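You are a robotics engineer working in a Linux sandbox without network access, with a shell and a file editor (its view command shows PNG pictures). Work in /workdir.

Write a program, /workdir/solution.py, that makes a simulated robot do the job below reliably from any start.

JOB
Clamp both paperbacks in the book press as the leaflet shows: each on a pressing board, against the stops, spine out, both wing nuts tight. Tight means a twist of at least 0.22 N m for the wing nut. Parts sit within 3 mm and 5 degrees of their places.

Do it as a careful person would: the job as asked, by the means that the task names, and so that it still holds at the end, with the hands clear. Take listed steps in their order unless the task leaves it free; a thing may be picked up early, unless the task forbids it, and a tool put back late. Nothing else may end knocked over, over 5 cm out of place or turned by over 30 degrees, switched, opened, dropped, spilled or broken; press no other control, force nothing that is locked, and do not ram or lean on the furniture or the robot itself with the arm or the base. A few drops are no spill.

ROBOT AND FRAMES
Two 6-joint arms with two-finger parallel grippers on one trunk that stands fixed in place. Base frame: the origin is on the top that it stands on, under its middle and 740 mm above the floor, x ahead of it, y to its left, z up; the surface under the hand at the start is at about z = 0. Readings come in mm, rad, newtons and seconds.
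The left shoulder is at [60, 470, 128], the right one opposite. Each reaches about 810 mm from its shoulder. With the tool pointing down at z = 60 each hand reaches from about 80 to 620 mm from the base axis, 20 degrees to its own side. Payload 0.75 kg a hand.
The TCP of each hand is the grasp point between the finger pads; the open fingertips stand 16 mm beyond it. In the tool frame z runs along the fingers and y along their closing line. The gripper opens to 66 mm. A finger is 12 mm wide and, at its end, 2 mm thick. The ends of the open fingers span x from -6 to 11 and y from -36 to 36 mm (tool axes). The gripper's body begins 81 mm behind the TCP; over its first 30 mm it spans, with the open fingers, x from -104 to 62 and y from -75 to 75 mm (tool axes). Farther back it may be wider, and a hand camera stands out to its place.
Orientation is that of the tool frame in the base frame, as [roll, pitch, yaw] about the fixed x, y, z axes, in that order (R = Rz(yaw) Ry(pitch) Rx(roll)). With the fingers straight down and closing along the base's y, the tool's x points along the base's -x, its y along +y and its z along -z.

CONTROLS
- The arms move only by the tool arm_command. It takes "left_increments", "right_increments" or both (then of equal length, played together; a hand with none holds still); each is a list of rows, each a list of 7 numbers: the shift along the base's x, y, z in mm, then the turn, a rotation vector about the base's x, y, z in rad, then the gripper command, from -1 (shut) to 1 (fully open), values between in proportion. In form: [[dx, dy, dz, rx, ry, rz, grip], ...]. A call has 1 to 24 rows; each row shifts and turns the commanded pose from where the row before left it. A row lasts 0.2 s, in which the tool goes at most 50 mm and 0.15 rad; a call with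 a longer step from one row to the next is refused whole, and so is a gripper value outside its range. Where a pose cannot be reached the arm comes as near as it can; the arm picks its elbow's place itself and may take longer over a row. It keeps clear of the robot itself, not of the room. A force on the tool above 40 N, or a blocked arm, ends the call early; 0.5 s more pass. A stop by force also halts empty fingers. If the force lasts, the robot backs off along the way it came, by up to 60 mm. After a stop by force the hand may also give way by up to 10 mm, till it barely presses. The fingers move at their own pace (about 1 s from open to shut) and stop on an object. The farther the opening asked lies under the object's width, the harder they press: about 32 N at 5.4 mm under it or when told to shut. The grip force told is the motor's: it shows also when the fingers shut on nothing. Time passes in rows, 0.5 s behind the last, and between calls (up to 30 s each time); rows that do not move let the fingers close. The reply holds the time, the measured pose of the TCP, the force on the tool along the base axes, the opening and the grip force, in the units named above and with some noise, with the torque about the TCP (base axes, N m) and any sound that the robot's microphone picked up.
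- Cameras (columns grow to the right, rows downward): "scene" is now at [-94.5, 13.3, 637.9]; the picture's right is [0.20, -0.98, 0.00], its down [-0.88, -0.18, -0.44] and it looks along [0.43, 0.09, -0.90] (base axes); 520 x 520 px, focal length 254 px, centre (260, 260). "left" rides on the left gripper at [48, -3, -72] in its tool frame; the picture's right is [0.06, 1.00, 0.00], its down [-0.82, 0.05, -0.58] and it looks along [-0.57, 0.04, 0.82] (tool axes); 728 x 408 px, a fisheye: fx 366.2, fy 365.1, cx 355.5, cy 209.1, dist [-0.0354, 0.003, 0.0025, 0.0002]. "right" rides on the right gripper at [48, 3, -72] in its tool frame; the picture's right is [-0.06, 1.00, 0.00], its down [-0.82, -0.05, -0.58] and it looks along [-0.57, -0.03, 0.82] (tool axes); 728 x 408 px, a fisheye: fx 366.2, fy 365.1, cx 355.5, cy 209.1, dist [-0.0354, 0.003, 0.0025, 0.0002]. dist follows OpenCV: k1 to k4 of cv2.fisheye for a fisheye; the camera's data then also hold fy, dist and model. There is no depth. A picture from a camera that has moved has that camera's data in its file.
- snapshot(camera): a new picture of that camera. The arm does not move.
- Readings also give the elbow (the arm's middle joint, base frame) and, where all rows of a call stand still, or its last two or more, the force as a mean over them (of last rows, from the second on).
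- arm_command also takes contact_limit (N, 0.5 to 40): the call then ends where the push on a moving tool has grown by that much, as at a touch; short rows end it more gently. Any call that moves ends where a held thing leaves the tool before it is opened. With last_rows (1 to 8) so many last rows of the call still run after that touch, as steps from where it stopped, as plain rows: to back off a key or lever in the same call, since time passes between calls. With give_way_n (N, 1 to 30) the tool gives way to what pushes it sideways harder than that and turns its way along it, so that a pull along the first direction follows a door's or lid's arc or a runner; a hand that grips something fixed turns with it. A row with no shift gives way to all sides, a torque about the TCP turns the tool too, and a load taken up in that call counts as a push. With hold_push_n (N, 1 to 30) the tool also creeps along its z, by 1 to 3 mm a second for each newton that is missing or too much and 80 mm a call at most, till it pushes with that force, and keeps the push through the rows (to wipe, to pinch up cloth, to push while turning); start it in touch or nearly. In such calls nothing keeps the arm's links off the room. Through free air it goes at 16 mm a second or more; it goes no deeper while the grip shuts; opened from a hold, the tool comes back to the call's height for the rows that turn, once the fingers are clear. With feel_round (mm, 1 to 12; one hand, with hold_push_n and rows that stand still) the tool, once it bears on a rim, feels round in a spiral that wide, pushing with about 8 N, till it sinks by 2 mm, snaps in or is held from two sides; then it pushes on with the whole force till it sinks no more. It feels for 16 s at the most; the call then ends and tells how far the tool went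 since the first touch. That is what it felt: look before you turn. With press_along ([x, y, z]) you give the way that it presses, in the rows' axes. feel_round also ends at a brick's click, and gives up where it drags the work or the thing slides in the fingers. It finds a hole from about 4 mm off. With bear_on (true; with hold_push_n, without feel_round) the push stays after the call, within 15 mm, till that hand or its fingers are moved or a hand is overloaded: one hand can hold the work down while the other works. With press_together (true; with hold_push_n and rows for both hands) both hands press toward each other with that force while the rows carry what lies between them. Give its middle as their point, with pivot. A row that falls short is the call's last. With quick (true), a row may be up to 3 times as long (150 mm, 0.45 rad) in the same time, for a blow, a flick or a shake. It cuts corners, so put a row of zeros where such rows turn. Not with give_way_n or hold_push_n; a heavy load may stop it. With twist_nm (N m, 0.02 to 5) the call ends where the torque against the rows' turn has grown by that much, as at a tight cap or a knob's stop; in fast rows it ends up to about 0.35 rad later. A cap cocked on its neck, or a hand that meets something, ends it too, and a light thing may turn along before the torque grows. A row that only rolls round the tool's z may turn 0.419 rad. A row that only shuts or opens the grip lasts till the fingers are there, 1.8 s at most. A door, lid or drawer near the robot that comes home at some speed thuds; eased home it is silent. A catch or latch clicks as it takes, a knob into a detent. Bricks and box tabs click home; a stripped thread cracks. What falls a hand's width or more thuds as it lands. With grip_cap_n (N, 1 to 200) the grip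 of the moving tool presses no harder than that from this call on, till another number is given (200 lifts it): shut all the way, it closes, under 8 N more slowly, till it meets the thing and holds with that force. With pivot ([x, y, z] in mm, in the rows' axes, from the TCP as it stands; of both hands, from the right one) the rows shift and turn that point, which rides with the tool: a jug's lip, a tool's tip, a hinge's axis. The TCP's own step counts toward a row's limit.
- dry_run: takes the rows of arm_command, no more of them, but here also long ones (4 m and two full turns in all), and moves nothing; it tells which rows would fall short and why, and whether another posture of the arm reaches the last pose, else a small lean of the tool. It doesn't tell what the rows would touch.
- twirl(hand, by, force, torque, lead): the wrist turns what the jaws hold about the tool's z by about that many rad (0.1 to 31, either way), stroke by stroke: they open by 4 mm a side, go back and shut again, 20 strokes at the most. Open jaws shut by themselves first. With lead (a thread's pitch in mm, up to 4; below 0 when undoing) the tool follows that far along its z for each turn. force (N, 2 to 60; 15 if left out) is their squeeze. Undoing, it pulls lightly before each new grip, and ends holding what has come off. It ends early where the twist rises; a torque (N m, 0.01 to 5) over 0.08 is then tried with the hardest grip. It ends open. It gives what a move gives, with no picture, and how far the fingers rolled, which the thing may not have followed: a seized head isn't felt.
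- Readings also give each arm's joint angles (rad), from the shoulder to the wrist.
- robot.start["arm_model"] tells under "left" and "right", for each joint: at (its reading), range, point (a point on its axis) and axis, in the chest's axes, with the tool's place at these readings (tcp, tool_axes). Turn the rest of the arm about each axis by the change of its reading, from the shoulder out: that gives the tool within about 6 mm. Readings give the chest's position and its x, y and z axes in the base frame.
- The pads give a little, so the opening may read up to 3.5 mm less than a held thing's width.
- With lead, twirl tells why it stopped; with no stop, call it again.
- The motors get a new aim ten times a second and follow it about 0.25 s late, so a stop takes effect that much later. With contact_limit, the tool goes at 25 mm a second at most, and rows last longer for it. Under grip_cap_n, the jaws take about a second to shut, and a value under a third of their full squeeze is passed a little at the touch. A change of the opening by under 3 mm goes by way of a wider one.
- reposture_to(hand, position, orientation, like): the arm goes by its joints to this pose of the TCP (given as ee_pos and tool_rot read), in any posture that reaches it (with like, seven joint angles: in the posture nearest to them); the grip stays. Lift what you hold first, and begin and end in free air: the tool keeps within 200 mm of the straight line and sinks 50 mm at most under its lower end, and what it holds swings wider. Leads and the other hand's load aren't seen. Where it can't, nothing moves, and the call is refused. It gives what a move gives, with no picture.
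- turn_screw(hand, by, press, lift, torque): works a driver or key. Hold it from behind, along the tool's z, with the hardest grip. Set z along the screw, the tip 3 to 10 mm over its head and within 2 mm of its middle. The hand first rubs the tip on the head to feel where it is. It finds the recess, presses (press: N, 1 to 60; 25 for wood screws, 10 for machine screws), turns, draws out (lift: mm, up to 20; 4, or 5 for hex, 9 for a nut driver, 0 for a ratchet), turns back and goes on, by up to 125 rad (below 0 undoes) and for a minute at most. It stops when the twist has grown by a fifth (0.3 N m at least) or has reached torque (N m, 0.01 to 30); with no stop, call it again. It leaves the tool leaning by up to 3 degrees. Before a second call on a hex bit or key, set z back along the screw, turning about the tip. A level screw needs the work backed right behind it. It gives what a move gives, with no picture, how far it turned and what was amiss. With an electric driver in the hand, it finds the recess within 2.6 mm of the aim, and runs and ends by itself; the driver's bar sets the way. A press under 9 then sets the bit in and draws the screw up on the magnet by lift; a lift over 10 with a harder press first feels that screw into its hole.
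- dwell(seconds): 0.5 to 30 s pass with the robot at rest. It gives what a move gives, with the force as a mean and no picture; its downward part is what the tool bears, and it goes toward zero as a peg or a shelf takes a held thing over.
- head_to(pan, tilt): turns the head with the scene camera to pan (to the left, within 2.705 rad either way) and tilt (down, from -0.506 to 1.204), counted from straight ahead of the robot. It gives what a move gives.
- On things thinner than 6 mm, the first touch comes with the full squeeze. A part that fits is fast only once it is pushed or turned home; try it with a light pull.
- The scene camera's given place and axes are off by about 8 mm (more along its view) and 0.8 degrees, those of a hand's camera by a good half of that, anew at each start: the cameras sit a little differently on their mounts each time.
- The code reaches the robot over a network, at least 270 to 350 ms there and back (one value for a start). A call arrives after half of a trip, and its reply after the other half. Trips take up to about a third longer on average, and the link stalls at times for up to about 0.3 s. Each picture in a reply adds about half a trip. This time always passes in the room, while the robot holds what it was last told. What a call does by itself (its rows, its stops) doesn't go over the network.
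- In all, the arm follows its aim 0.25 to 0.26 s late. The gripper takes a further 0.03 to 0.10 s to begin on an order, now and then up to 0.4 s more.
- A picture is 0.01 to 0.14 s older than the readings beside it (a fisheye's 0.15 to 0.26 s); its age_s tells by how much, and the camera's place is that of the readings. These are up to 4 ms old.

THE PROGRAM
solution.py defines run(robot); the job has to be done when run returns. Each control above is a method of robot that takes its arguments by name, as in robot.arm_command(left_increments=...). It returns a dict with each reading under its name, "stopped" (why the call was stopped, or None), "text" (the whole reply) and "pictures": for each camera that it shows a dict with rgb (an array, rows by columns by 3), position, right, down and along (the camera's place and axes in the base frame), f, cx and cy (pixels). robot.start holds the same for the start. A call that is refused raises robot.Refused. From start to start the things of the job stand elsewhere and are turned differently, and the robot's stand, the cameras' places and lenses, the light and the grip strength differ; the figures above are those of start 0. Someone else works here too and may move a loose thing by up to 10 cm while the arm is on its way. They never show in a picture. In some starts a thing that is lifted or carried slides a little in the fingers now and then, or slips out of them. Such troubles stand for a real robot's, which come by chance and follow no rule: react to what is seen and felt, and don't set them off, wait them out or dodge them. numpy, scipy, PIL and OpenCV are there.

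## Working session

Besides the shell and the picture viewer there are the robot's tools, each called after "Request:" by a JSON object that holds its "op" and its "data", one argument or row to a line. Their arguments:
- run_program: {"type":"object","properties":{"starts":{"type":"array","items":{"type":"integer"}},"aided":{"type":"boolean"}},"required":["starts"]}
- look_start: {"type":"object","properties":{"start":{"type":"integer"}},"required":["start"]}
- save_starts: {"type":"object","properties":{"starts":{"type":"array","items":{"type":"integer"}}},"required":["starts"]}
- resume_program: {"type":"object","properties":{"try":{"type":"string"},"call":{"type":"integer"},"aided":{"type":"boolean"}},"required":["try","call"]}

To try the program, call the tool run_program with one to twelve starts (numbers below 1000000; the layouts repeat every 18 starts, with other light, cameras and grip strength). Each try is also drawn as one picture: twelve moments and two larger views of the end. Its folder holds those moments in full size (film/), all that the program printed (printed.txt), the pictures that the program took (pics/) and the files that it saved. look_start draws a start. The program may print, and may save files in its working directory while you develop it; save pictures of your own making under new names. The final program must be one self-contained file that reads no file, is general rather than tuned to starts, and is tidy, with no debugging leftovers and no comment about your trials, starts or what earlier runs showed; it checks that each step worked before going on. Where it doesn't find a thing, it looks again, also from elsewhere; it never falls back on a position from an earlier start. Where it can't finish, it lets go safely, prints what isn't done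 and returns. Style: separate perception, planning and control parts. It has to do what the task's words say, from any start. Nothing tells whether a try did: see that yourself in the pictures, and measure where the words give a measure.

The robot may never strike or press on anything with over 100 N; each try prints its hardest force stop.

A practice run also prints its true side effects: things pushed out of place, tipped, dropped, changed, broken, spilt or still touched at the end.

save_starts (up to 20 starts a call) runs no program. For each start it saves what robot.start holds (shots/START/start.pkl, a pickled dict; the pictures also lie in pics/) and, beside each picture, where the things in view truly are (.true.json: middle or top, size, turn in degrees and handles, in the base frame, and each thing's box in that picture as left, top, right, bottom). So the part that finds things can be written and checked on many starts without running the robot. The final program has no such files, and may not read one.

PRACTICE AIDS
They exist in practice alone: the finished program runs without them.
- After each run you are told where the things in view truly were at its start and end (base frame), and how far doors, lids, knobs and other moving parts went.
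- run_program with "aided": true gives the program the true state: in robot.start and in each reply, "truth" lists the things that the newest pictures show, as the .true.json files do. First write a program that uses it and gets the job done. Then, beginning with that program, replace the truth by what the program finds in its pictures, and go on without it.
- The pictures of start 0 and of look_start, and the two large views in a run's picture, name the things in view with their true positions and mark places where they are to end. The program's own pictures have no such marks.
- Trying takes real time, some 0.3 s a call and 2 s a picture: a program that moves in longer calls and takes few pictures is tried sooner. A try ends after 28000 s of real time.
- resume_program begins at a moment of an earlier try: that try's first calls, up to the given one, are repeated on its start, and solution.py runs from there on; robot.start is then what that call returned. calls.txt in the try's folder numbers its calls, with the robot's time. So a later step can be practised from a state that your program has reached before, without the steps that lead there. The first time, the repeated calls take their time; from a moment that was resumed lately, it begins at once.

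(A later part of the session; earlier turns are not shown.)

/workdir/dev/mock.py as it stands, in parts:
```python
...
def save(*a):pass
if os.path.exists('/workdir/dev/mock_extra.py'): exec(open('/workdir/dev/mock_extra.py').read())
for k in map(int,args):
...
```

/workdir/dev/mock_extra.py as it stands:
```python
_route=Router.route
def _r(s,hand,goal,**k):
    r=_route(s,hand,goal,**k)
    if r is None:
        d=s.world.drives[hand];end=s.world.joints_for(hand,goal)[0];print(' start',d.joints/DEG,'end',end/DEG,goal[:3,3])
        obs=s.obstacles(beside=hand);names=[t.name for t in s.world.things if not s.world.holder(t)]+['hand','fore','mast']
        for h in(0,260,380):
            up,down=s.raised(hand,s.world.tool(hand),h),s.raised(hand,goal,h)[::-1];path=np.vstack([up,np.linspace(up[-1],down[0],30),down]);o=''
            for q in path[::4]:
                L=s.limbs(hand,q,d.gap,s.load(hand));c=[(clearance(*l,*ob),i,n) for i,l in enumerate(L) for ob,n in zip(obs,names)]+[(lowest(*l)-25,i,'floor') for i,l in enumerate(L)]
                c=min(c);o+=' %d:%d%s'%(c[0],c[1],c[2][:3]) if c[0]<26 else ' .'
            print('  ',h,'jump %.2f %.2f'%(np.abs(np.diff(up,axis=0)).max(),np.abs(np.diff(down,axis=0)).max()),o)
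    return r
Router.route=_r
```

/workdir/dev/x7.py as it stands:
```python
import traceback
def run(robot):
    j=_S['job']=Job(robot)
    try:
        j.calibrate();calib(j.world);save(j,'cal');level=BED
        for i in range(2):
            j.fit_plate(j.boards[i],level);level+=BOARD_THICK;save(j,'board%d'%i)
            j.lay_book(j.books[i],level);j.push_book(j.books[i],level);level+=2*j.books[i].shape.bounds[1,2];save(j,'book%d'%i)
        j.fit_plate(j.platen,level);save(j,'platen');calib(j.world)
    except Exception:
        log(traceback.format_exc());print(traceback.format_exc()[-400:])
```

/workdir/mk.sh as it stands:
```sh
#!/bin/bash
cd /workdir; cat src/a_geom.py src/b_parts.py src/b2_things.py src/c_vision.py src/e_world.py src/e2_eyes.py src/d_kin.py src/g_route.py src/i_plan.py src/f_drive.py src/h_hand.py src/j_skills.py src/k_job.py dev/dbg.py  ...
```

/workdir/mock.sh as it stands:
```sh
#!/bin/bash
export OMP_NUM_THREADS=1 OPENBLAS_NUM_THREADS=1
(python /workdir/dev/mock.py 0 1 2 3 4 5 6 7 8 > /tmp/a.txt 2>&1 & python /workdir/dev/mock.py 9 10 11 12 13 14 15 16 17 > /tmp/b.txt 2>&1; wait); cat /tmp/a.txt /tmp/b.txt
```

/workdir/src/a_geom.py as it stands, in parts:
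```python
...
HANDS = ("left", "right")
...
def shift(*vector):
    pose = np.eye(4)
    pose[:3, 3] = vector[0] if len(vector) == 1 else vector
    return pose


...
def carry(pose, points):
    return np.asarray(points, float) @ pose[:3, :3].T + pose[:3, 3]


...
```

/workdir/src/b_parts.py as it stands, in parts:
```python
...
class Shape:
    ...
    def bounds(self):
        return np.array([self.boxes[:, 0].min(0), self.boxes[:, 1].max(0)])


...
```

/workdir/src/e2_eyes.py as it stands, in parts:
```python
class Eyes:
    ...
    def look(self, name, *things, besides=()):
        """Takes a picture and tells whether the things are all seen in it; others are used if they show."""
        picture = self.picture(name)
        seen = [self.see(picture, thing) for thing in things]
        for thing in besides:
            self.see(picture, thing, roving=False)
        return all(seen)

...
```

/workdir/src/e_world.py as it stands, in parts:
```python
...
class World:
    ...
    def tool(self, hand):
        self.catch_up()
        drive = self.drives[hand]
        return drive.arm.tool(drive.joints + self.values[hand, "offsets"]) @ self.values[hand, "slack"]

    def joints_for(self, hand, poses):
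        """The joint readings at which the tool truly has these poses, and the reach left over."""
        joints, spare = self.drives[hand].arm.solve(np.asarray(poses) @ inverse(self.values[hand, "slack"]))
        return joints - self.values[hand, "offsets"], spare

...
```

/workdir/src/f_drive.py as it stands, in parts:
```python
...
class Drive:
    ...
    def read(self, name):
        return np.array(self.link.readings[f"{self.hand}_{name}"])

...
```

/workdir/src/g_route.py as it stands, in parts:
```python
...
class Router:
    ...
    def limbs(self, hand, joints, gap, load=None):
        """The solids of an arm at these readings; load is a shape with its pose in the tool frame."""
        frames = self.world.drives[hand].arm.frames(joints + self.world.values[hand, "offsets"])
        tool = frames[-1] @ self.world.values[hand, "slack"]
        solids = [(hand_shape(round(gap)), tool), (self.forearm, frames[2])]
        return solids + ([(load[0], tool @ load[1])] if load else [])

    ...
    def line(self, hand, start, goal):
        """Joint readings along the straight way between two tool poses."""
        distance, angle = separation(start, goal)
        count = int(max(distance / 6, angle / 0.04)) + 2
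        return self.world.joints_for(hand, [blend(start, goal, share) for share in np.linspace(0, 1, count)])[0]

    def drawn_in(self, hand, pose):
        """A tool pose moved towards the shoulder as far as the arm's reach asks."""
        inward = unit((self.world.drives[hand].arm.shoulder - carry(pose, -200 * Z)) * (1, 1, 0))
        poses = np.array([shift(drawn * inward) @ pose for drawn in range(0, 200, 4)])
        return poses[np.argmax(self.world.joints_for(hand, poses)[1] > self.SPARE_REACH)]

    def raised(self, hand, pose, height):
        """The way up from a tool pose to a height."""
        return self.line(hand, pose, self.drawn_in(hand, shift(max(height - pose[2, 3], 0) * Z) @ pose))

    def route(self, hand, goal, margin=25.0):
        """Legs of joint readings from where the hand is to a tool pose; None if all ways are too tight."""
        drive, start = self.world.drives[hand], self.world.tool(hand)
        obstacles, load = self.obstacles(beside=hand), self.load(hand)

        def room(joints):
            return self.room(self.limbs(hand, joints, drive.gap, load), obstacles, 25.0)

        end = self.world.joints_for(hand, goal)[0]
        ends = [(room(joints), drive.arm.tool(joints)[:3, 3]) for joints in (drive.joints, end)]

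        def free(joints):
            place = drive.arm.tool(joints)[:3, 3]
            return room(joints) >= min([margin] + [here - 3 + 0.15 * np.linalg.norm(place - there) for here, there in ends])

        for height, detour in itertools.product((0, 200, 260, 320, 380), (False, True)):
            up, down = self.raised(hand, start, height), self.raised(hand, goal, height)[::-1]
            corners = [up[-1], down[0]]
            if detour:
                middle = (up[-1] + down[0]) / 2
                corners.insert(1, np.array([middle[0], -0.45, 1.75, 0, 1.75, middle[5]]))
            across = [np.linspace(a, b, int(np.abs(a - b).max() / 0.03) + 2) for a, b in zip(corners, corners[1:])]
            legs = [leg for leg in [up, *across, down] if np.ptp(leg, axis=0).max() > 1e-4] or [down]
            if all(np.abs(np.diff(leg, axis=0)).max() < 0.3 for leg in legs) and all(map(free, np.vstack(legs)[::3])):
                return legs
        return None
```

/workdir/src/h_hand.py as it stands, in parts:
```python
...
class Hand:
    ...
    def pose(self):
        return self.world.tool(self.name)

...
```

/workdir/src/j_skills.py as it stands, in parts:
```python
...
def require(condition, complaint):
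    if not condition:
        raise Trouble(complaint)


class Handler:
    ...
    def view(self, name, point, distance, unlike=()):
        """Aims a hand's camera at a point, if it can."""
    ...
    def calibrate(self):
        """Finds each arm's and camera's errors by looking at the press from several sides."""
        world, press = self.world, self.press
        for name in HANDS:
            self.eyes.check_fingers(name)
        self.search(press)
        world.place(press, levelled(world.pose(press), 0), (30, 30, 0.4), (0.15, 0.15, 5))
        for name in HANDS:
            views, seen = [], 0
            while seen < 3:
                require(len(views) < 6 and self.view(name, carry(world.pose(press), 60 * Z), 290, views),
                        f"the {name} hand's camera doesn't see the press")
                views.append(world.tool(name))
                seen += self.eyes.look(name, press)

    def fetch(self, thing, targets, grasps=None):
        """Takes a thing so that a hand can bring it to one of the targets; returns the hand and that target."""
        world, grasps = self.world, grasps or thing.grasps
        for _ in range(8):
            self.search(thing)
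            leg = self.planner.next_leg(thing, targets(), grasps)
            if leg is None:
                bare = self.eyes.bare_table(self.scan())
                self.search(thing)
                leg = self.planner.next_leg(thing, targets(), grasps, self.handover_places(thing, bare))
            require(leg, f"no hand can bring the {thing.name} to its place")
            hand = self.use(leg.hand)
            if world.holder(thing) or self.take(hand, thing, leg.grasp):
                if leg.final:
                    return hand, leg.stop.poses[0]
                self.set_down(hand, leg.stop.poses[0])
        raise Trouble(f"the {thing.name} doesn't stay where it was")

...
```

View /workdir/start0/pics/000_scene.png

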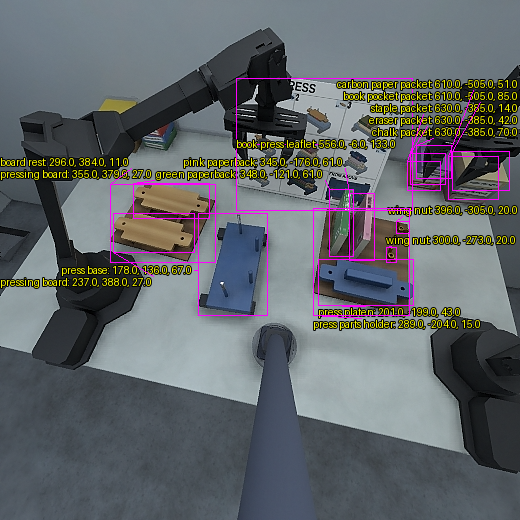

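```bash
cd /workdir; cat dev/plan_test.py; python - <<'E'
import re
s=open('src/g_route.py').read()
a=s.index('    def route(')
s=s[:a]+'''    def ways(self, hand, goal):
        """Ways to a tool pose as legs of joint readings: direct, over ever greater heights, and round by the shoulder."""
        for height, detour in itertools.product((0, 200, 260, 320, 380), (False, True)):
            up, down = self.raised(hand, self.world.tool(hand), height), self.raised(hand, goal, height)[::-1]
            corners = [up[-1], down[0]]
            if detour:
                middle = (up[-1] + down[0]) / 2
                corners.insert(1, np.array([middle[0], -0.45, 1.75, 0, 1.75, middle[5]]))
            across = [np.linspace(a, b, int(np.abs(a - b).max() / 0.03) + 2) for a, b in zip(corners, corners[1:])]
            legs = [leg for leg in [up, *across, down] if np.ptp(leg, axis=0).max() > 1e-4] or [down]
            if all(np.abs(np.diff(leg, axis=0)).max() < 0.3 for leg in legs):
                yield legs

    def route(self, hand, goal):
        """The first way to a tool pose that keeps the widest margin; None if all are too tight."""
        drive, obstacles, load = self.world.drives[hand], self.obstacles(beside=hand), self.load(hand)

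        @functools.cache
        def room_and_place(joints):
            joints = np.array(joints)
            return self.room(self.limbs(hand, joints, drive.gap, load), obstacles, 25.0), drive.arm.tool(joints)[:3, 3]

        ends = [room_and_place(tuple(joints)) for joints in (drive.joints, self.world.joints_for(hand, goal)[0])]

        def free(joints, margin):
            room, place = room_and_place(tuple(joints))
            return room >= min([margin] + [near - 3 + margin / 160 * np.linalg.norm(place - end) for near, end in ends])

        ways = list(self.ways(hand, goal))
        for margin, legs in itertools.product((25, 15, 8), ways):
            if all(free(joints, margin) for joints in np.vstack(legs)[::3]):
                return legs
        return None


'''
open('src/g_route.py','w').write(s)
s=open('src/j_skills.py').read()
a=s.index('        for name in HANDS:\n            views, seen')
b=s.index('    def fetch(')
s=s[:a]+'''        for name in HANDS:
            views, seen = [], 0
            for thing in [press, self.platen, *self.boards, press] * 2:
                while seen < 3 and thing in world.values:
                    if not self.view(name, carry(world.pose(thing), thing.shape.bounds.mean(0)), 290, views):
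                        break
                    views.append(world.tool(name))
                    if not self.eyes.look(name, thing):
                        break
                    seen += 1
            require(seen, f"the {name} hand's camera sees nothing that it knows")

'''+s[b:]
open('src/j_skills.py','w').write(s)
E
./mk.sh dev/x7.py; time ./mock.sh
```

```text
import os,sys;os.makedirs('/tmp/w',exist_ok=True);os.chdir('/tmp/w')
import json,glob
src=open('/workdir/solution.py').read();exec(src)
def log(*a):pass
def layout(s):
    T={}
    for f in glob.glob(f'/workdir/shots/{s}/pics/*.true.json'):
        for t in json.load(open(f))['things']: T[(t['name'],tuple(t['centre']))]=t
    return list(T.values())
def truepose(t):
    x,y,z=t['centre'];n=t['name'];a=t['yaw']*DEG
    if 'paperback' in n: return flat(x,y,z-.5,a-np.pi/2)@STANDING
    T=flat(x,y,z,a)
    if n=='wing nut' and t['tilt']>30: T=T@turn(t['tilt']*DEG*X)
    return T@shift(0,0,-t['size'][2]/2)
def make(s):
    class R: start=pickle.load(open(f'/workdir/shots/{s}/start.pkl','rb'))
    j=Job(R());w=j.world;L=layout(s);by=lambda n:[t for t in L if t['name']==n]
    for n,ths in(('press base',[j.press]),('pressing board',j.boards),('green paperback',j.books[:1]),('pink paperback',j.books[1:]),('press platen',[j.platen]),('wing nut',j.nuts),('book press leaflet',[j.leaflet])):
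        for t,th in zip(by(n),ths): w.place(th,truepose(t),1,1)
    if j.leaflet not in w.values: w.place(j.leaflet,flat(540 if s==6 else 630,100,0,-np.pi/2),1,1)
    boxes=[(inverse(flat(*t['centre'],t['yaw']*DEG)),np.array(t['size'][:2])/2+18) for t in L if t['name'] in('press base','press parts holder','board rest','book press leaflet','press platen')]
    def bare(p):
        ok=(np.hypot(p[...,0],p[...,1])>66)&((p[...,0]>0)|(abs(p[...,1])>70))&(p[...,0]>-80)
        for T,h in boxes: ok&=(np.abs(carry(T,p)[...,:2])>h).any(-1)
        return ok
    return j,bare
def chain(j,bare,thing,targets,grasps):
    out='';t=time.time()
    for _ in range(4):
        leg=j.planner.next_leg(thing,targets,grasps) or j.planner.next_leg(thing,targets,grasps,j.handover_places(thing,bare))
        if not leg: return out+'NONE'
        T=leg.stop.poses[0];i=[i for i,g in enumerate(thing.grasps) if g is leg.grasp][0]
        out+='%s%d'%(leg.hand[0].upper(),i)
        if leg.final: return out+'/%d'%round(angle_between((T@leg.grasp.pose)[:3,2],-Z)/DEG)+('(%.0fs)'%(time.time()-t) if time.time()-t>3 else '')
        out+='>%d,%d%s>'%(T[0,3],T[1,3],'h' if T[2,3]>100 else '');j.world.place(thing,T,1,1)
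    return out+'LOOP'
if __name__=='__main__':
  for s in map(int,sys.argv[1:]):
    j,bare=make(s);w=j.world;P=w.pose(j.press);level=BED;o=[]
    for i in range(2):
        b=j.boards[i];o.append('b:'+chain(j,bare,b,plate_stops(P,level),b.grasps));j.stow(b,shift(0,0,level));level+=9
        b=j.books[i];o.append('B:'+chain(j,bare,b,book_stops(P,b,level),b.grasps));j.stow(b,book_seat(b,level))
        n,tl=j.planner.choose(spine_pushes(P@book_seat(b,level),32,3),[b]);o.append('push:'+(n[0]+'%d'%round(angle_between(tl[0][:3,2],-Z)/DEG) if n else 'NONE'));level+=2*b.shape.bounds[1,2]
    b=j.platen;o.append('P:'+chain(j,bare,b,plate_stops(P,level),b.grasps));j.stow(b,shift(0,0,level));level+=16
    for side,b in zip((-1,1),j.nuts): o.append('n:'+chain(j,bare,b,nut_stops(P,side,level),b.grasps[:2]));w.forget(b)
    print(s,' '.join(o),flush=True)
start 0 calls 249 rows 1719 12s
start 1 calls 181 rows 1308 9s
start 2 calls 179 rows 1265 8s
start 3 calls 221 rows 1530 11s
start 4 calls 226 rows 1524 11s
start 5 calls 224 rows 1562 12s
 start [ 80.3  12.4  89.7  -0.   77.8 -39.7] end [ 101.8    3.6  105.   -56.    72.5 -169.5] [135.7  60.5 207.3]
   0 jump 0.00 0.00  15:2flo 7:0mas -7:0mas 1:2flo 6:2flo 8:0mas -4:0mas 4:0mas 10:0mas
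   260 jump 0.02 0.02  15:2flo . . . . . 0:0mas -10:0mas 10:0mas 2:0mas 4:0mas -3:0mas 5:0mas 10:0mas 10:0mas 10:0mas
   380 jump 0.07 6.27  15:2flo . . . . 25:0mas 25:0mas 24:0mas 24:0mas 23:0mas 23:0mas . 21:0mas 15:0mas 4:0mas 18:0mas 4:0mas 5:0mas 10:0mas 10:0mas 10:0mas 10:0mas 10:0mas 10:0mas 10:0mas 10:0mas
Traceback (most recent call last):
  File "<string>", line 1742, in run
  File "<string>", line 1610, in lay_book
  File "<string>", line 1351, in travel
x.Trouble: the left hand has no free way

start 6 calls 88 rows 629 6s
start 7 calls 182 rows 1313 9s
start 8 calls 223 rows 1482 11s
start 9 calls 179 rows 1213 8s
start 10 calls 182 rows 1291 9s
start 11 calls 247 rows 1645 12s
start 12 calls 220 rows 1440 11s
start 13 calls 182 rows 1270 9s
start 14 calls 226 rows 1590 11s
start 15 calls 178 rows 1261 8s
start 16 calls 183 rows 1243 9s
start 17 calls 178 rows 1238 8s
real	1m32.862s
user	2m58.110s
sys	0m0.595s
```

```bash
cd /workdir; python - <<'E'
s=open('src/g_route.py').read()
a=s.index('    def raised(');b=s.index('    def route(')
s=s[:a]+'''    def way_out(self, hand, pose, height, aside):
        """The way from a tool pose up to a height and then aside towards the arm's shoulder, as legs."""
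        top = self.drawn_in(hand, shift(max(height - pose[2, 3], 0) * Z) @ pose)
        outward = np.sign(self.world.drives[hand].arm.shoulder[1]) * Y
        return [self.line(hand, pose, top), self.line(hand, top, self.drawn_in(hand, shift(aside * outward) @ top))]

    def ways(self, hand, goal):
        """Ways to a tool pose as legs of joint readings: direct, over ever greater heights, and round by the shoulder."""
        arm = self.world.drives[hand].arm
        for aside, height, detour in itertools.product((0, 130), (0, 200, 260, 320, 380), (False, True)):
            out, back = (self.way_out(hand, pose, height, aside) for pose in (self.world.tool(hand), goal))
            corners = [out[-1][-1], back[-1][-1]]
            if detour:
                middle = np.mean(corners, axis=0)
                corners.insert(1, np.array([middle[0], -0.45, 1.75, 0, 1.75, middle[5]]))
            across = [np.linspace(a, b, int(np.abs(a - b).max() / 0.03) + 2) for a, b in zip(corners, corners[1:])]
            legs = out + across + [leg[::-1] for leg in back[::-1]]
            legs = [leg for leg in legs if np.ptp(leg, axis=0).max() > 1e-4] or legs[-1:]
            if all(np.abs(np.diff(leg, axis=0)).max() < 0.3 and arm.room(leg).min() > 0 for leg in legs):
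                yield legs

'''+s[b:]
open('src/g_route.py','w').write(s)
s=open('dev/mock_extra.py').read()
s=s.replace("up,down=s.raised(hand,s.world.tool(hand),h),s.raised(hand,goal,h)[::-1]","up,down=np.vstack(s.way_out(hand,s.world.tool(hand),h,130)),np.vstack(s.way_out(hand,goal,h,130))[::-1]")
open('dev/mock_extra.py','w').write(s)
E
./mk.sh dev/x7.py; python dev/mock.py 6 7 0
```

```text
start 6 calls 225 rows 1560 20s
start 7 calls 182 rows 1313 14s
start 0 calls 249 rows 1719 19s
```

Request:
{"op": "run_program", "data": {
  "starts": [0,1,2]
}}

```text
start 0: the program ran to its end; ended at 179 s after 66 calls; force stops 0; side effects: press board is still touched; picture: runs/011_start0/film.png
truly, at the start (base frame, mm): press base middle [178.0, 136.0, 67.0], turned -178.0 degrees; pressing board middle [237.0, 388.0, 27.0], turned -94.0 degrees; green paperback middle [348.0, -121.0, 61.0], turned -93.0 degrees; pressing board middle [355.0, 379.0, 27.0], turned -94.0 degrees; pink paperback middle [345.0, -176.0, 61.0], turned -93.0 degrees; press platen middle [201.0, -199.0, 43.0], turned -93.0 degrees; wing nut middle [300.0, -273.0, 20.0], turned 11.0 degrees; wing nut middle [396.0, -305.0, 20.0], turned -133.0 degrees; press parts holder middle [289.0, -204.0, 15.0], turned -93.0 degrees; book press leaflet middle [556.0, -6.0, 133.0], turned -93.0 degrees; chalk packet middle [630.0, -385.0, 70.0], turned -93.0 degrees; eraser packet middle [630.0, -385.0, 42.0], turned -88.0 degrees; staple packet middle [630.0, -385.0, 14.0], turned -91.0 degrees; book pocket packet middle [610.0, -505.0, 85.0], turned -88.0 degrees; board rest middle [296.0, 384.0, 11.0], turned -94.0 degrees; carbon paper packet middle [610.0, -505.0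, 51.0], turned -91.0 degrees
truly, at the end (base frame, mm): press base middle [178.0, 136.0, 67.0], turned -178.0 degrees; pressing board middle [177.0, 137.0, 105.0], turned 2.0 degrees; green paperback middle [348.0, -121.0, 61.0], turned -93.0 degrees; pressing board middle [355.0, 379.0, 27.0], turned -94.0 degrees; pink paperback middle [345.0, -176.0, 61.0], turned -93.0 degrees; press platen middle [201.0, -199.0, 43.0], turned -93.0 degrees; wing nut middle [300.0, -273.0, 20.0], turned 11.0 degrees; wing nut middle [396.0, -305.0, 20.0], turned -133.0 degrees; board rest middle [296.0, 384.0, 11.0], turned -94.0 degrees; book press leaflet middle [556.0, -6.0, 133.0], turned -93.0 degrees; press parts holder middle [289.0, -204.0, 15.0], turned -93.0 degrees; book pocket packet middle [610.0, -505.0, 85.0], turned -88.0 degrees; carbon paper packet middle [610.0, -505.0, 51.0], turned -91.0 degrees
(j.boards[i],level);level+=BOARD_THICK;save(j,'board%d'%i)
    ~~~~~~~~~~~^^^^^^^^^^^^^^^^^^^
  File "solution.py", line 1590, in fit_plate
    require(stuck < 6, f"the {plate.name} sticks on the studs")
    ~~~~~~~^^^^^^^^^^^^^^^^^^^^^^^^^^^^^^^^^^^^^^^^^^^^^^^^^^^^
  File "solution.py", line 1395, in require
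    raise Trouble(complaint)
<run_path>.Trouble: the pressing board sticks on the studs

start 1: the program ran to its end; ended at 161 s after 58 calls; force stops 0; side effects: press board is still touched; picture: runs/011_start1/film.png
truly, at the start (base frame, mm): press base middle [214.0, 77.0, 67.0], turned -13.0 degrees; pressing board middle [273.0, 468.0, 27.0], turned -107.0 degrees; green paperback middle [410.0, -85.0, 61.0], turned -90.0 degrees; pressing board middle [386.0, 434.0, 27.0], turned -107.0 degrees; pink paperback middle [410.0, -140.0, 61.0], turned -90.0 degrees; press platen middle [267.0, -170.0, 43.0], turned -90.0 degrees; wing nut middle [372.0, -249.0, 20.0], turned 60.0 degrees; wing nut middle [459.0, -239.0, 20.0], turned -152.0 degrees; press parts holder middle [355.0, -170.0, 15.0], turned -90.0 degrees; book press leaflet middle [622.0, 133.0, 133.0], turned -91.0 degrees; chalk packet middle [680.0, -335.0, 70.0], turned -93.0 degrees; eraser packet middle [680.0, -335.0, 42.0], turned -88.0 degrees; staple packet middle [680.0, -335.0, 14.0], turned -91.0 degrees; book pocket packet middle [660.0, -455.0, 85.0], turned -88.0 degrees; carbon paper packet middle [660.0, -455.0, 51.0], turned -91.0 degrees; board rest middle [329.0, 451.0, 11.0], turned -107.0 degrees
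truly, at the end (base frame, mm): press base middle [214.0, 77.0, 67.0], turned -13.0 degrees; pressing board middle [273.0, 468.0, 27.0], turned -107.0 degrees; green paperback middle [410.0, -85.0, 61.0], turned -90.0 degrees; pressing board middle [218.0, 74.0, 138.0], turned -13.0 degrees; pink paperback middle [410.0, -140.0, 61.0], turned -90.0 degrees; press platen middle [267.0, -170.0, 43.0], turned -90.0 degrees; wing nut middle [372.0, -249.0, 20.0], turned 60.0 degrees; wing nut middle [459.0, -239.0, 20.0], turned -152.0 degrees; press parts holder middle [355.0, -170.0, 15.0], turned -90.0 degrees; board rest middle [329.0, 451.0, 11.0], turned -107.0 degrees
(j.boards[i],level);level+=BOARD_THICK;save(j,'board%d'%i)
    ~~~~~~~~~~~^^^^^^^^^^^^^^^^^^^
  File "solution.py", line 1590, in fit_plate
    require(stuck < 6, f"the {plate.name} sticks on the studs")
    ~~~~~~~^^^^^^^^^^^^^^^^^^^^^^^^^^^^^^^^^^^^^^^^^^^^^^^^^^^^
  File "solution.py", line 1395, in require
    raise Trouble(complaint)
<run_path>.Trouble: the pressing board sticks on the studs

start 2: the program ran to its end; ended at 512 s after 222 calls; force stops 0; side effects: press platen is still touched; picture: runs/011_start2/film.png
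truly, at the start (base frame, mm): press base middle [314.0, 143.0, 67.0], turned 16.0 degrees; pressing board middle [314.0, 445.0, 27.0], turned -90.0 degrees; green paperback middle [408.0, -69.0, 61.0], turned -90.0 degrees; pressing board middle [432.0, 445.0, 27.0], turned -90.0 degrees; pink paperback middle [409.0, -124.0, 61.0], turned -90.0 degrees; press platen middle [176.0, -183.0, 26.0], turned 97.0 degrees; wing nut middle [393.0, -184.0, 20.0], turned 78.0 degrees; wing nut middle [488.0, -191.0, 20.0], turned -136.0 degrees; press parts holder middle [354.0, -154.0, 15.0], turned -89.0 degrees; book press leaflet middle [619.0, 101.0, 133.0], turned -91.0 degrees
truly, at the end (base frame, mm): press base middle [314.0, 143.0, 67.0], turned 16.0 degrees; pressing board middle [315.0, 144.0, 84.0], turned -164.0 degrees; green paperback middle [313.0, 137.0, 69.0], turned -20.0 degrees; pressing board middle [315.0, 144.0, 55.0], turned 16.0 degrees; pink paperback middle [317.0, 138.0, 96.0], turned -21.0 degrees; press platen middle [316.0, 142.0, 209.0], turned -163.0 degrees; wing nut middle [393.0, -184.0, 20.0], turned 78.0 degrees; wing nut middle [488.0, -191.0, 20.0], turned -136.0 degrees; book press leaflet middle [619.0, 101.0, 133.0], turned -91.0 degrees; press parts holder middle [355.0, -154.0, 15.0], turned -89.0 degrees; board rest middle [373.0, 445.0, 11.0], turned -90.0 degrees
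te(j.platen,level);save(j,'platen');calib(j.world)
    ~~~~~~~~~~~^^^^^^^^^^^^^^^^
  File "solution.py", line 1583, in fit_plate
    require(self.check_hold(hand, self.press), "the press is out of sight")
    ~~~~~~~^^^^^^^^^^^^^^^^^^^^^^^^^^^^^^^^^^^^^^^^^^^^^^^^^^^^^^^^^^^^^^^^
  File "solution.py", line 1395, in require
    raise Trouble(complaint)
<run_path>.Trouble: the press is out of sight
```

```bash
cd /workdir; tail -n 42 runs/011_start0/log.txt | head -n 32 | cut -c1-250; echo; tail -n 45 runs/011_start1/log.txt | head -n 35| cut -c1-250
```

```text
[ 52]  see left press OK (97 0.80 0.96) chi 5 d [ 1.6 -0.   0.6  0.1 -0.4  0. ] at [179.6 137.4  66.5] yaw -177.5 up [-0.1 -0.  57.3] 
[ 52] lower 130 left at [266.7 140.8 142.6] err [-0.4 -0.4 -0.5] [ 0.1 -0.2 -0. ] F [ 5.1 -9.3  3.2] T [ 0.36  0.01 -0.03] gap 39.7 31.9
[ 52] holes [129.  128.4] [  0.4   0.3 128.7  -0.1   0.2  -0. ]
[ 54]  see left pressing board OK (55 0.87 0.53) chi 1 d [ 0.  -0.1 -0.2  0.2 -0.   0. ] at [179.3 138.8 112.1] yaw -177.5 up [-0.4  0.2 57.3] held [-1.  -0.4  0.9  0.2  0.1 -0.3]
[ 54]  see left press OK (165 0.66 0.85) chi 5 d [ 0.4 -0.1 -0.9 -0.2  0.5  0.1] at [179.5 137.4  66.5] yaw -177.5 up [-0.1 -0.1 57.3] 
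[ 54] lower 105 left at [267.5 142.5 121.9] err [0.4 1.3 3.3] [-0.4  0.1 -0.2] F [ 1.9 -2.3  6. ] T [0.42 0.06 0.03] gap 39.7 32.1
[ 54] holes [108.3 108.6] [ -0.4  -1.4 108.4   0.4  -0.1  -0.2]
[ 56]  see left pressing board OK (55 0.82 0.55) chi 1 d [ 0.   0.1 -0.2  0.  -0.2  0. ] at [179.8 137.4 107.3] yaw -177.4 up [-0.5  0.5 57.3] held [-1.  -0.4  0.9  0.2  0.  -0.2]
[ 56]  see left press OK (163 0.66 0.78) chi 2 d [ 0.4  0.5  0.2 -0.2  0.1  0.1] at [179.5 137.3  66.5] yaw -177.5 up [-0.1 -0.  57.3] 
[ 56] lower 98 left at [267.7 141.7 116.9] err [0.6 0.6 5.7] [-0.7 -0.4  0. ] F [0.2 0.7 4.1] T [-0.06 -0.29 -0.03] gap 39.7 31.4
[ 56] holes [103.2 102. ] [ -0.8  -0.4 102.6   0.7   0.4   0. ]
[ 58]  see left pressing board OK (55 0.85 0.53) chi 1 d [-0.  -0.1 -0.2  0.2  0.1  0. ] at [179.6 138.6 106.6] yaw -177.4 up [-0.3  0.4 57.3] held [-1.  -0.4  0.9  0.2  0.  -0.3]
[ 58]  see left press OK (161 0.60 0.86) chi 5 d [ 0.5 -0.5 -0.4  0.1  0.2  0.2] at [179.4 137.4  66.5] yaw -177.5 up [-0.1 -0.1 57.3] 
[ 58] lower 98 left at [267.5 142.1 116.4] err [0.5 1.  5.1] [-0.4 -0.2 -0. ] F [ 6.8 -6.6 12.4] T [ 0.42  0.41 -0.07] gap 39.7 31.8
[ 58] holes [102.6 102.2] [ -0.6  -0.9 102.4   0.4   0.1  -0. ]
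[ 60]  see left pressing board OK (57 0.84 0.55) chi 1 d [-0.  -0.1  0.1  0.2 -0.1  0. ] at [180.6 138.3 107.3] yaw -177.2 up [-0.3  0.6 57.3] held [-1.  -0.5  0.9  0.3  0.  -0.3]
[ 60]  see left press OK (161 0.59 0.83) chi 5 d [-0.6 -0.1  0.2  0.1  0.2  0. ] at [179.4 137.4  66.5] yaw -177.5 up [-0.1 -0.1 57.3] 
[ 60] lower 98 left at [267.7 142.4 116.5] err [0.7 1.3 5.3] [-0.6 -0.1  0.2] F [ 6.6 -6.6 10.8] T [ 0.47 -0.04 -0.03] gap 39.7 32.0
[ 60] holes [102.8 102.5] [ -0.8  -0.8 102.7   0.6   0.1   0.2]
[ 62]  see left pressing board OK (55 0.89 0.53) chi 1 d [-0.  -0.1  0.2  0.2 -0.1  0. ] at [179.6 138.3 106.8] yaw -177.4 up [-0.4  0.4 57.3] held [-1.  -0.5  0.9  0.4  0.  -0.3]
[ 62]  see left press OK (159 0.65 0.84) chi 4 d [ 0.6 -0.1  0.6  0.1 -0.1 -0.1] at [179.4 137.4  66.5] yaw -177.5 up [-0.1 -0.1 57.3] 
[ 62] lower 98 left at [267.6 142.2 116.3] err [0.6 1.  5. ] [-0.5 -0.4  0.1] F [1.3 1.  5.7] T [-0.04 -0.23  0.08] gap 39.7 31.7
[ 62] holes [102.5 101.3] [ -0.7  -0.8 101.9   0.5   0.4   0.1]
[ 64]  see left pressing board OK (56 0.93 0.54) chi 0 d [-0.  -0.1  0.   0.2 -0.   0. ] at [179.8 138.7 106.8] yaw -177.7 up [-0.4  0.4 57.3] held [-1.  -0.5  0.9  0.4  0.  -0.3]
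[ 64]  see left press OK (161 0.67 0.72) chi 5 d [ 0.3  0.6 -0.3 -0.1 -0.  -0.2] at [179.4 137.4  66.5] yaw -177.5 up [-0.1 -0.1 57.3] 
[ 64] lower 98 left at [267.6 142.7 116.8] err [0.6 1.6 5.6] [-0.5 -0.4 -0.1] F [2.5 0.8 6.5] T [ 0.09  0.09 -0.09] gap 39.7 32.0
[ 64] holes [103.1 102. ] [ -0.7  -1.7 102.5   0.5   0.3  -0.1]
[ 66]  see left pressing board OK (55 0.85 0.55) chi 17 d [-0.1  0.1  1.   0.1 -0.5  0.1] at [180.6 138.7 104.8] yaw -177.5 up [-0.2  0.4 57.3] held [-1.  -0.5  1.   0.4 -0.  -0.3]
[ 66]  see left press OK (150 0.67 0.84) chi 4 d [-0.3  0.1  0.8  0.2 -0.1  0.1] at [179.5 137.4  66.5] yaw -177.5 up [-0.1 -0.1 57.3] 
[ 66] lower 98 left at [268.  142.3 113.7] err [1.  1.3 2.5] [-0.4 -0.2 -0.1] F [-2.1  5.6 -0.3] T [-0.33 -0.33 -0.01] gap 39.7 32.0
[ 66] holes [100.   99.4] [-1.1 -1.3 99.7  0.4  0.2 -0.1]
[ 66] Traceback (most recent call last):

[ 27]  see left pressing board OK (207 0.96 0.70) chi 4 d [ 9.3 -4.1 12.8 -0.4 -0.3 -1.1] at [387.8 434.1  29.1] yaw -106.6 up [-0.2 -0.  57.3] 
[ 29]  see left pressing board OK (184 0.96 0.70) chi 0 d [-0.6 -0.2 -0.   0.   0.1  0.1] at [387.7 434.5  29. ] yaw -106.5 up [-0.3 -0.1 57.3] 
[ 31]  see left pressing board OK (146 0.98 0.67) chi 1 d [ 0.5  0.2  0.2  0.1 -0.1  0.1] at [387.7 434.3  29.1] yaw -106.5 up [-0.3 -0.  57.3] 
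[ 35]  see left pressing board OK (54 0.70 0.56) (54 0.70 0.56) chi 0 d [ 0.1  0.3 -0.3 -0.2  0.1  0.1] at [384.7 434.3  63.3] yaw -106.5 up [ 1.1  0.1 57.3] held [ 0.3  0.5  0.1 -0.1  0.2  0.2]
[ 38]  see left pressing board OK (54 0.81 0.61) chi 1 d [ 0.1  0.1  0.1 -0.6 -0.1  0.1] at [212.2  69.9 178.3] yaw -12.5 up [-1.2  3.6 57.2] held [ 0.3  0.6  0.1 -0.6  0.1  0.3]
[ 38]  see left press OK (113 0.88 0.72) chi 5 d [ 0.8  1.1 -1.1 -0.2  0.9  0.4] at [215.   76.4  66.5] yaw -12.8 up [-0.1  0.  57.3] 
[ 40]  see left pressing board OK (55 0.85 0.64) chi 0 d [ 0.  -0.1 -0.1 -0.   0.  -0. ] at [215.4  76.4 152.2] yaw -12.9 up [-0.   0.3 57.3] held [ 0.4  0.5  0.1 -0.6  0.   0.3]
[ 40]  see left press OK (105 0.90 0.85) chi 4 d [ 0.7  0.4 -1.   0.2  0.8  0. ] at [215.3  76.1  66.5] yaw -12.8 up [-0.1  0.  57.3] 
[ 42]  see left pressing board OK (55 0.80 0.62) chi 0 d [ 0.  -0.1 -0.   0.   0.  -0. ] at [214.8  76.3 143.1] yaw -12.9 up [-0.3  0.1 57.3] held [ 0.4  0.5  0.2 -0.6  0.   0.3]
[ 42]  see left press OK (101 0.95 0.78) chi 3 d [ 0.3 -0.6 -0.8  0.3  0.6  0.1] at [215.3  75.8  66.4] yaw -12.7 up [-0.1  0.  57.3] 
[ 48]  see left pressing board OK (53 0.85 0.58) chi 23 d [-0.1 -0.2  1.2 -0.  -0.6 -0.2] at [215.2  73.2 140.1] yaw -12.9 up [-0.3  1.  57.3] held [ 0.4  0.5  0.5 -0.6 -0.1  0.2]
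[ 48]  see left press OK (94 0.89 0.78) chi 2 d [ 0.7  0.4 -0.2 -0.1  0.4  0.1] at [215.5  75.7  66.4] yaw -12.7 up [-0.1  0.  57.3] 
[ 48] lower 130 left at [127.6  92.8 148.9] err [-0.9 -2.3  5.2] [-1.  -0.4 -0.2] F [-0.3 -3.8  7. ] T [0.22 0.24 0.  ] gap 39.4 32.5
[ 48] holes [134.7 136.5] [ -0.2  -3.  135.6  -0.9  -0.6  -0.2]
[ 50]  see left pressing board OK (53 0.81 0.58) chi 13 d [-0.1 -0.2  0.9 -0.1 -0.5 -0.2] at [215.7  73.6 138.7] yaw -12.9 up [-0.1  0.9 57.3] held [ 0.4  0.4  0.6 -0.6 -0.2  0.2]
[ 50]  see left press OK (93 0.88 0.94) chi 4 d [-0.3  0.   0.7  0.  -0.7 -0.2] at [215.4  75.9  66.4] yaw -12.8 up [-0.1  0.  57.3] 
[ 50] lower 130 left at [129.1  93.3 148.4] err [ 0.8 -1.9  4.7] [-0.8  0.3 -0.1] F [ 1.4 -3.6  6. ] T [ 0.17  0.06 -0.03] gap 39.4 32.7
[ 50] holes [134.2 133.8] [  1.2  -2.1 134.   -0.9   0.1  -0.1]
[ 52]  see left pressing board OK (53 0.85 0.58) chi 10 d [-0.  -0.1  0.9  0.  -0.5 -0.1] at [215.7  73.3 139.5] yaw -12.8 up [-0.3  1.  57.3] held [ 0.4  0.4  0.7 -0.6 -0.3  0.2]
[ 52]  see left press OK (94 0.89 0.82) chi 2 d [ 0.2 -0.3 -0.7 -0.1  0.4  0.1] at [215.4  75.8  66.4] yaw -12.8 up [-0.1  0.  57.3] 
[ 52] lower 130 left at [128.7  93.3 148.7] err [ 0.2 -1.9  5. ] [-1.  -0.4 -0.1] F [ 0.3 -3.9  6.7] T [0.24 0.2  0.  ] gap 39.4 33.0
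[ 52] holes [134.5 136.5] [  0.8  -2.2 135.5  -0.9  -0.6  -0.1]
[ 54]  see left pressing board OK (53 0.81 0.57) chi 9 d [-0.1 -0.1  0.8 -0.  -0.4 -0.1] at [215.8  74.2 139.8] yaw -12.8 up [-0.1  1.2 57.3] held [ 0.4  0.4  0.8 -0.6 -0.3  0.2]
[ 54]  see left press OK (94 0.91 0.85) chi 2 d [ 0.3  0.4 -0.2 -0.   0.3  0.1] at [215.5  75.8  66.4] yaw -12.8 up [-0.1  0.  57.3] 
[ 54] lower 130 left at [128.7  93.7 148.8] err [ 0.2 -1.5  5.2] [-1.2 -0.1 -0.1] F [-0.6 -2.7  5.2] T [0.14 0.05 0.02] gap 39.4 33.1
[ 54] holes [134.7 135.9] [  0.6  -1.8 135.3  -1.2  -0.4  -0.1]
[ 56]  see left pressing board OK (53 0.81 0.58) chi 7 d [-0.  -0.1  0.7  0.  -0.4 -0.1] at [216.5  73.5 139.2] yaw -12.8 up [-0.2  1.  57.3] held [ 0.4  0.4  0.9 -0.6 -0.4  0.2]
[ 56]  see left press OK (94 0.81 0.96) chi 2 d [-0.3 -0.1  0.2  0.1 -0.4 -0.1] at [215.4  75.9  66.4] yaw -12.8 up [-0.1  0.  57.3] 
[ 56] lower 130 left at [129.8  93.1 148.5] err [ 1.4 -2.1  4.9] [-1. -0. -0.] F [-0.2 -1.9  2.1] T [-0.03  0.02  0.03] gap 39.4 33.3
[ 56] holes [134.4 135.1] [  1.8  -2.  134.8  -1.   -0.2  -0. ]
[ 58]  see left pressing board OK (53 0.83 0.58) chi 8 d [-0.  -0.1  0.7 -0.  -0.4 -0.1] at [216.9  74.1 139.6] yaw -12.6 up [-0.2  1.1 57.3] held [ 0.4  0.4  1.  -0.6 -0.4  0.2]
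[ 58]  see left press OK (94 0.87 0.91) chi 1 d [ 0.   0.4 -0.2  0.1  0.2  0.1] at [215.4  75.8  66.4] yaw -12.8 up [-0.1  0.  57.3] 
[ 58] lower 130 left at [129.9  93.1 148.6] err [ 1.4 -2.1  5.1] [-1.2 -0.2  0.1] F [ 0.5 -0.2  6. ] T [0.23 0.05 0.  ] gap 39.4 32.7
[ 58] holes [134.5 135.9] [  2.   -1.8 135.2  -1.1  -0.4   0.1]
[ 58] Traceback (most recent call last):
```

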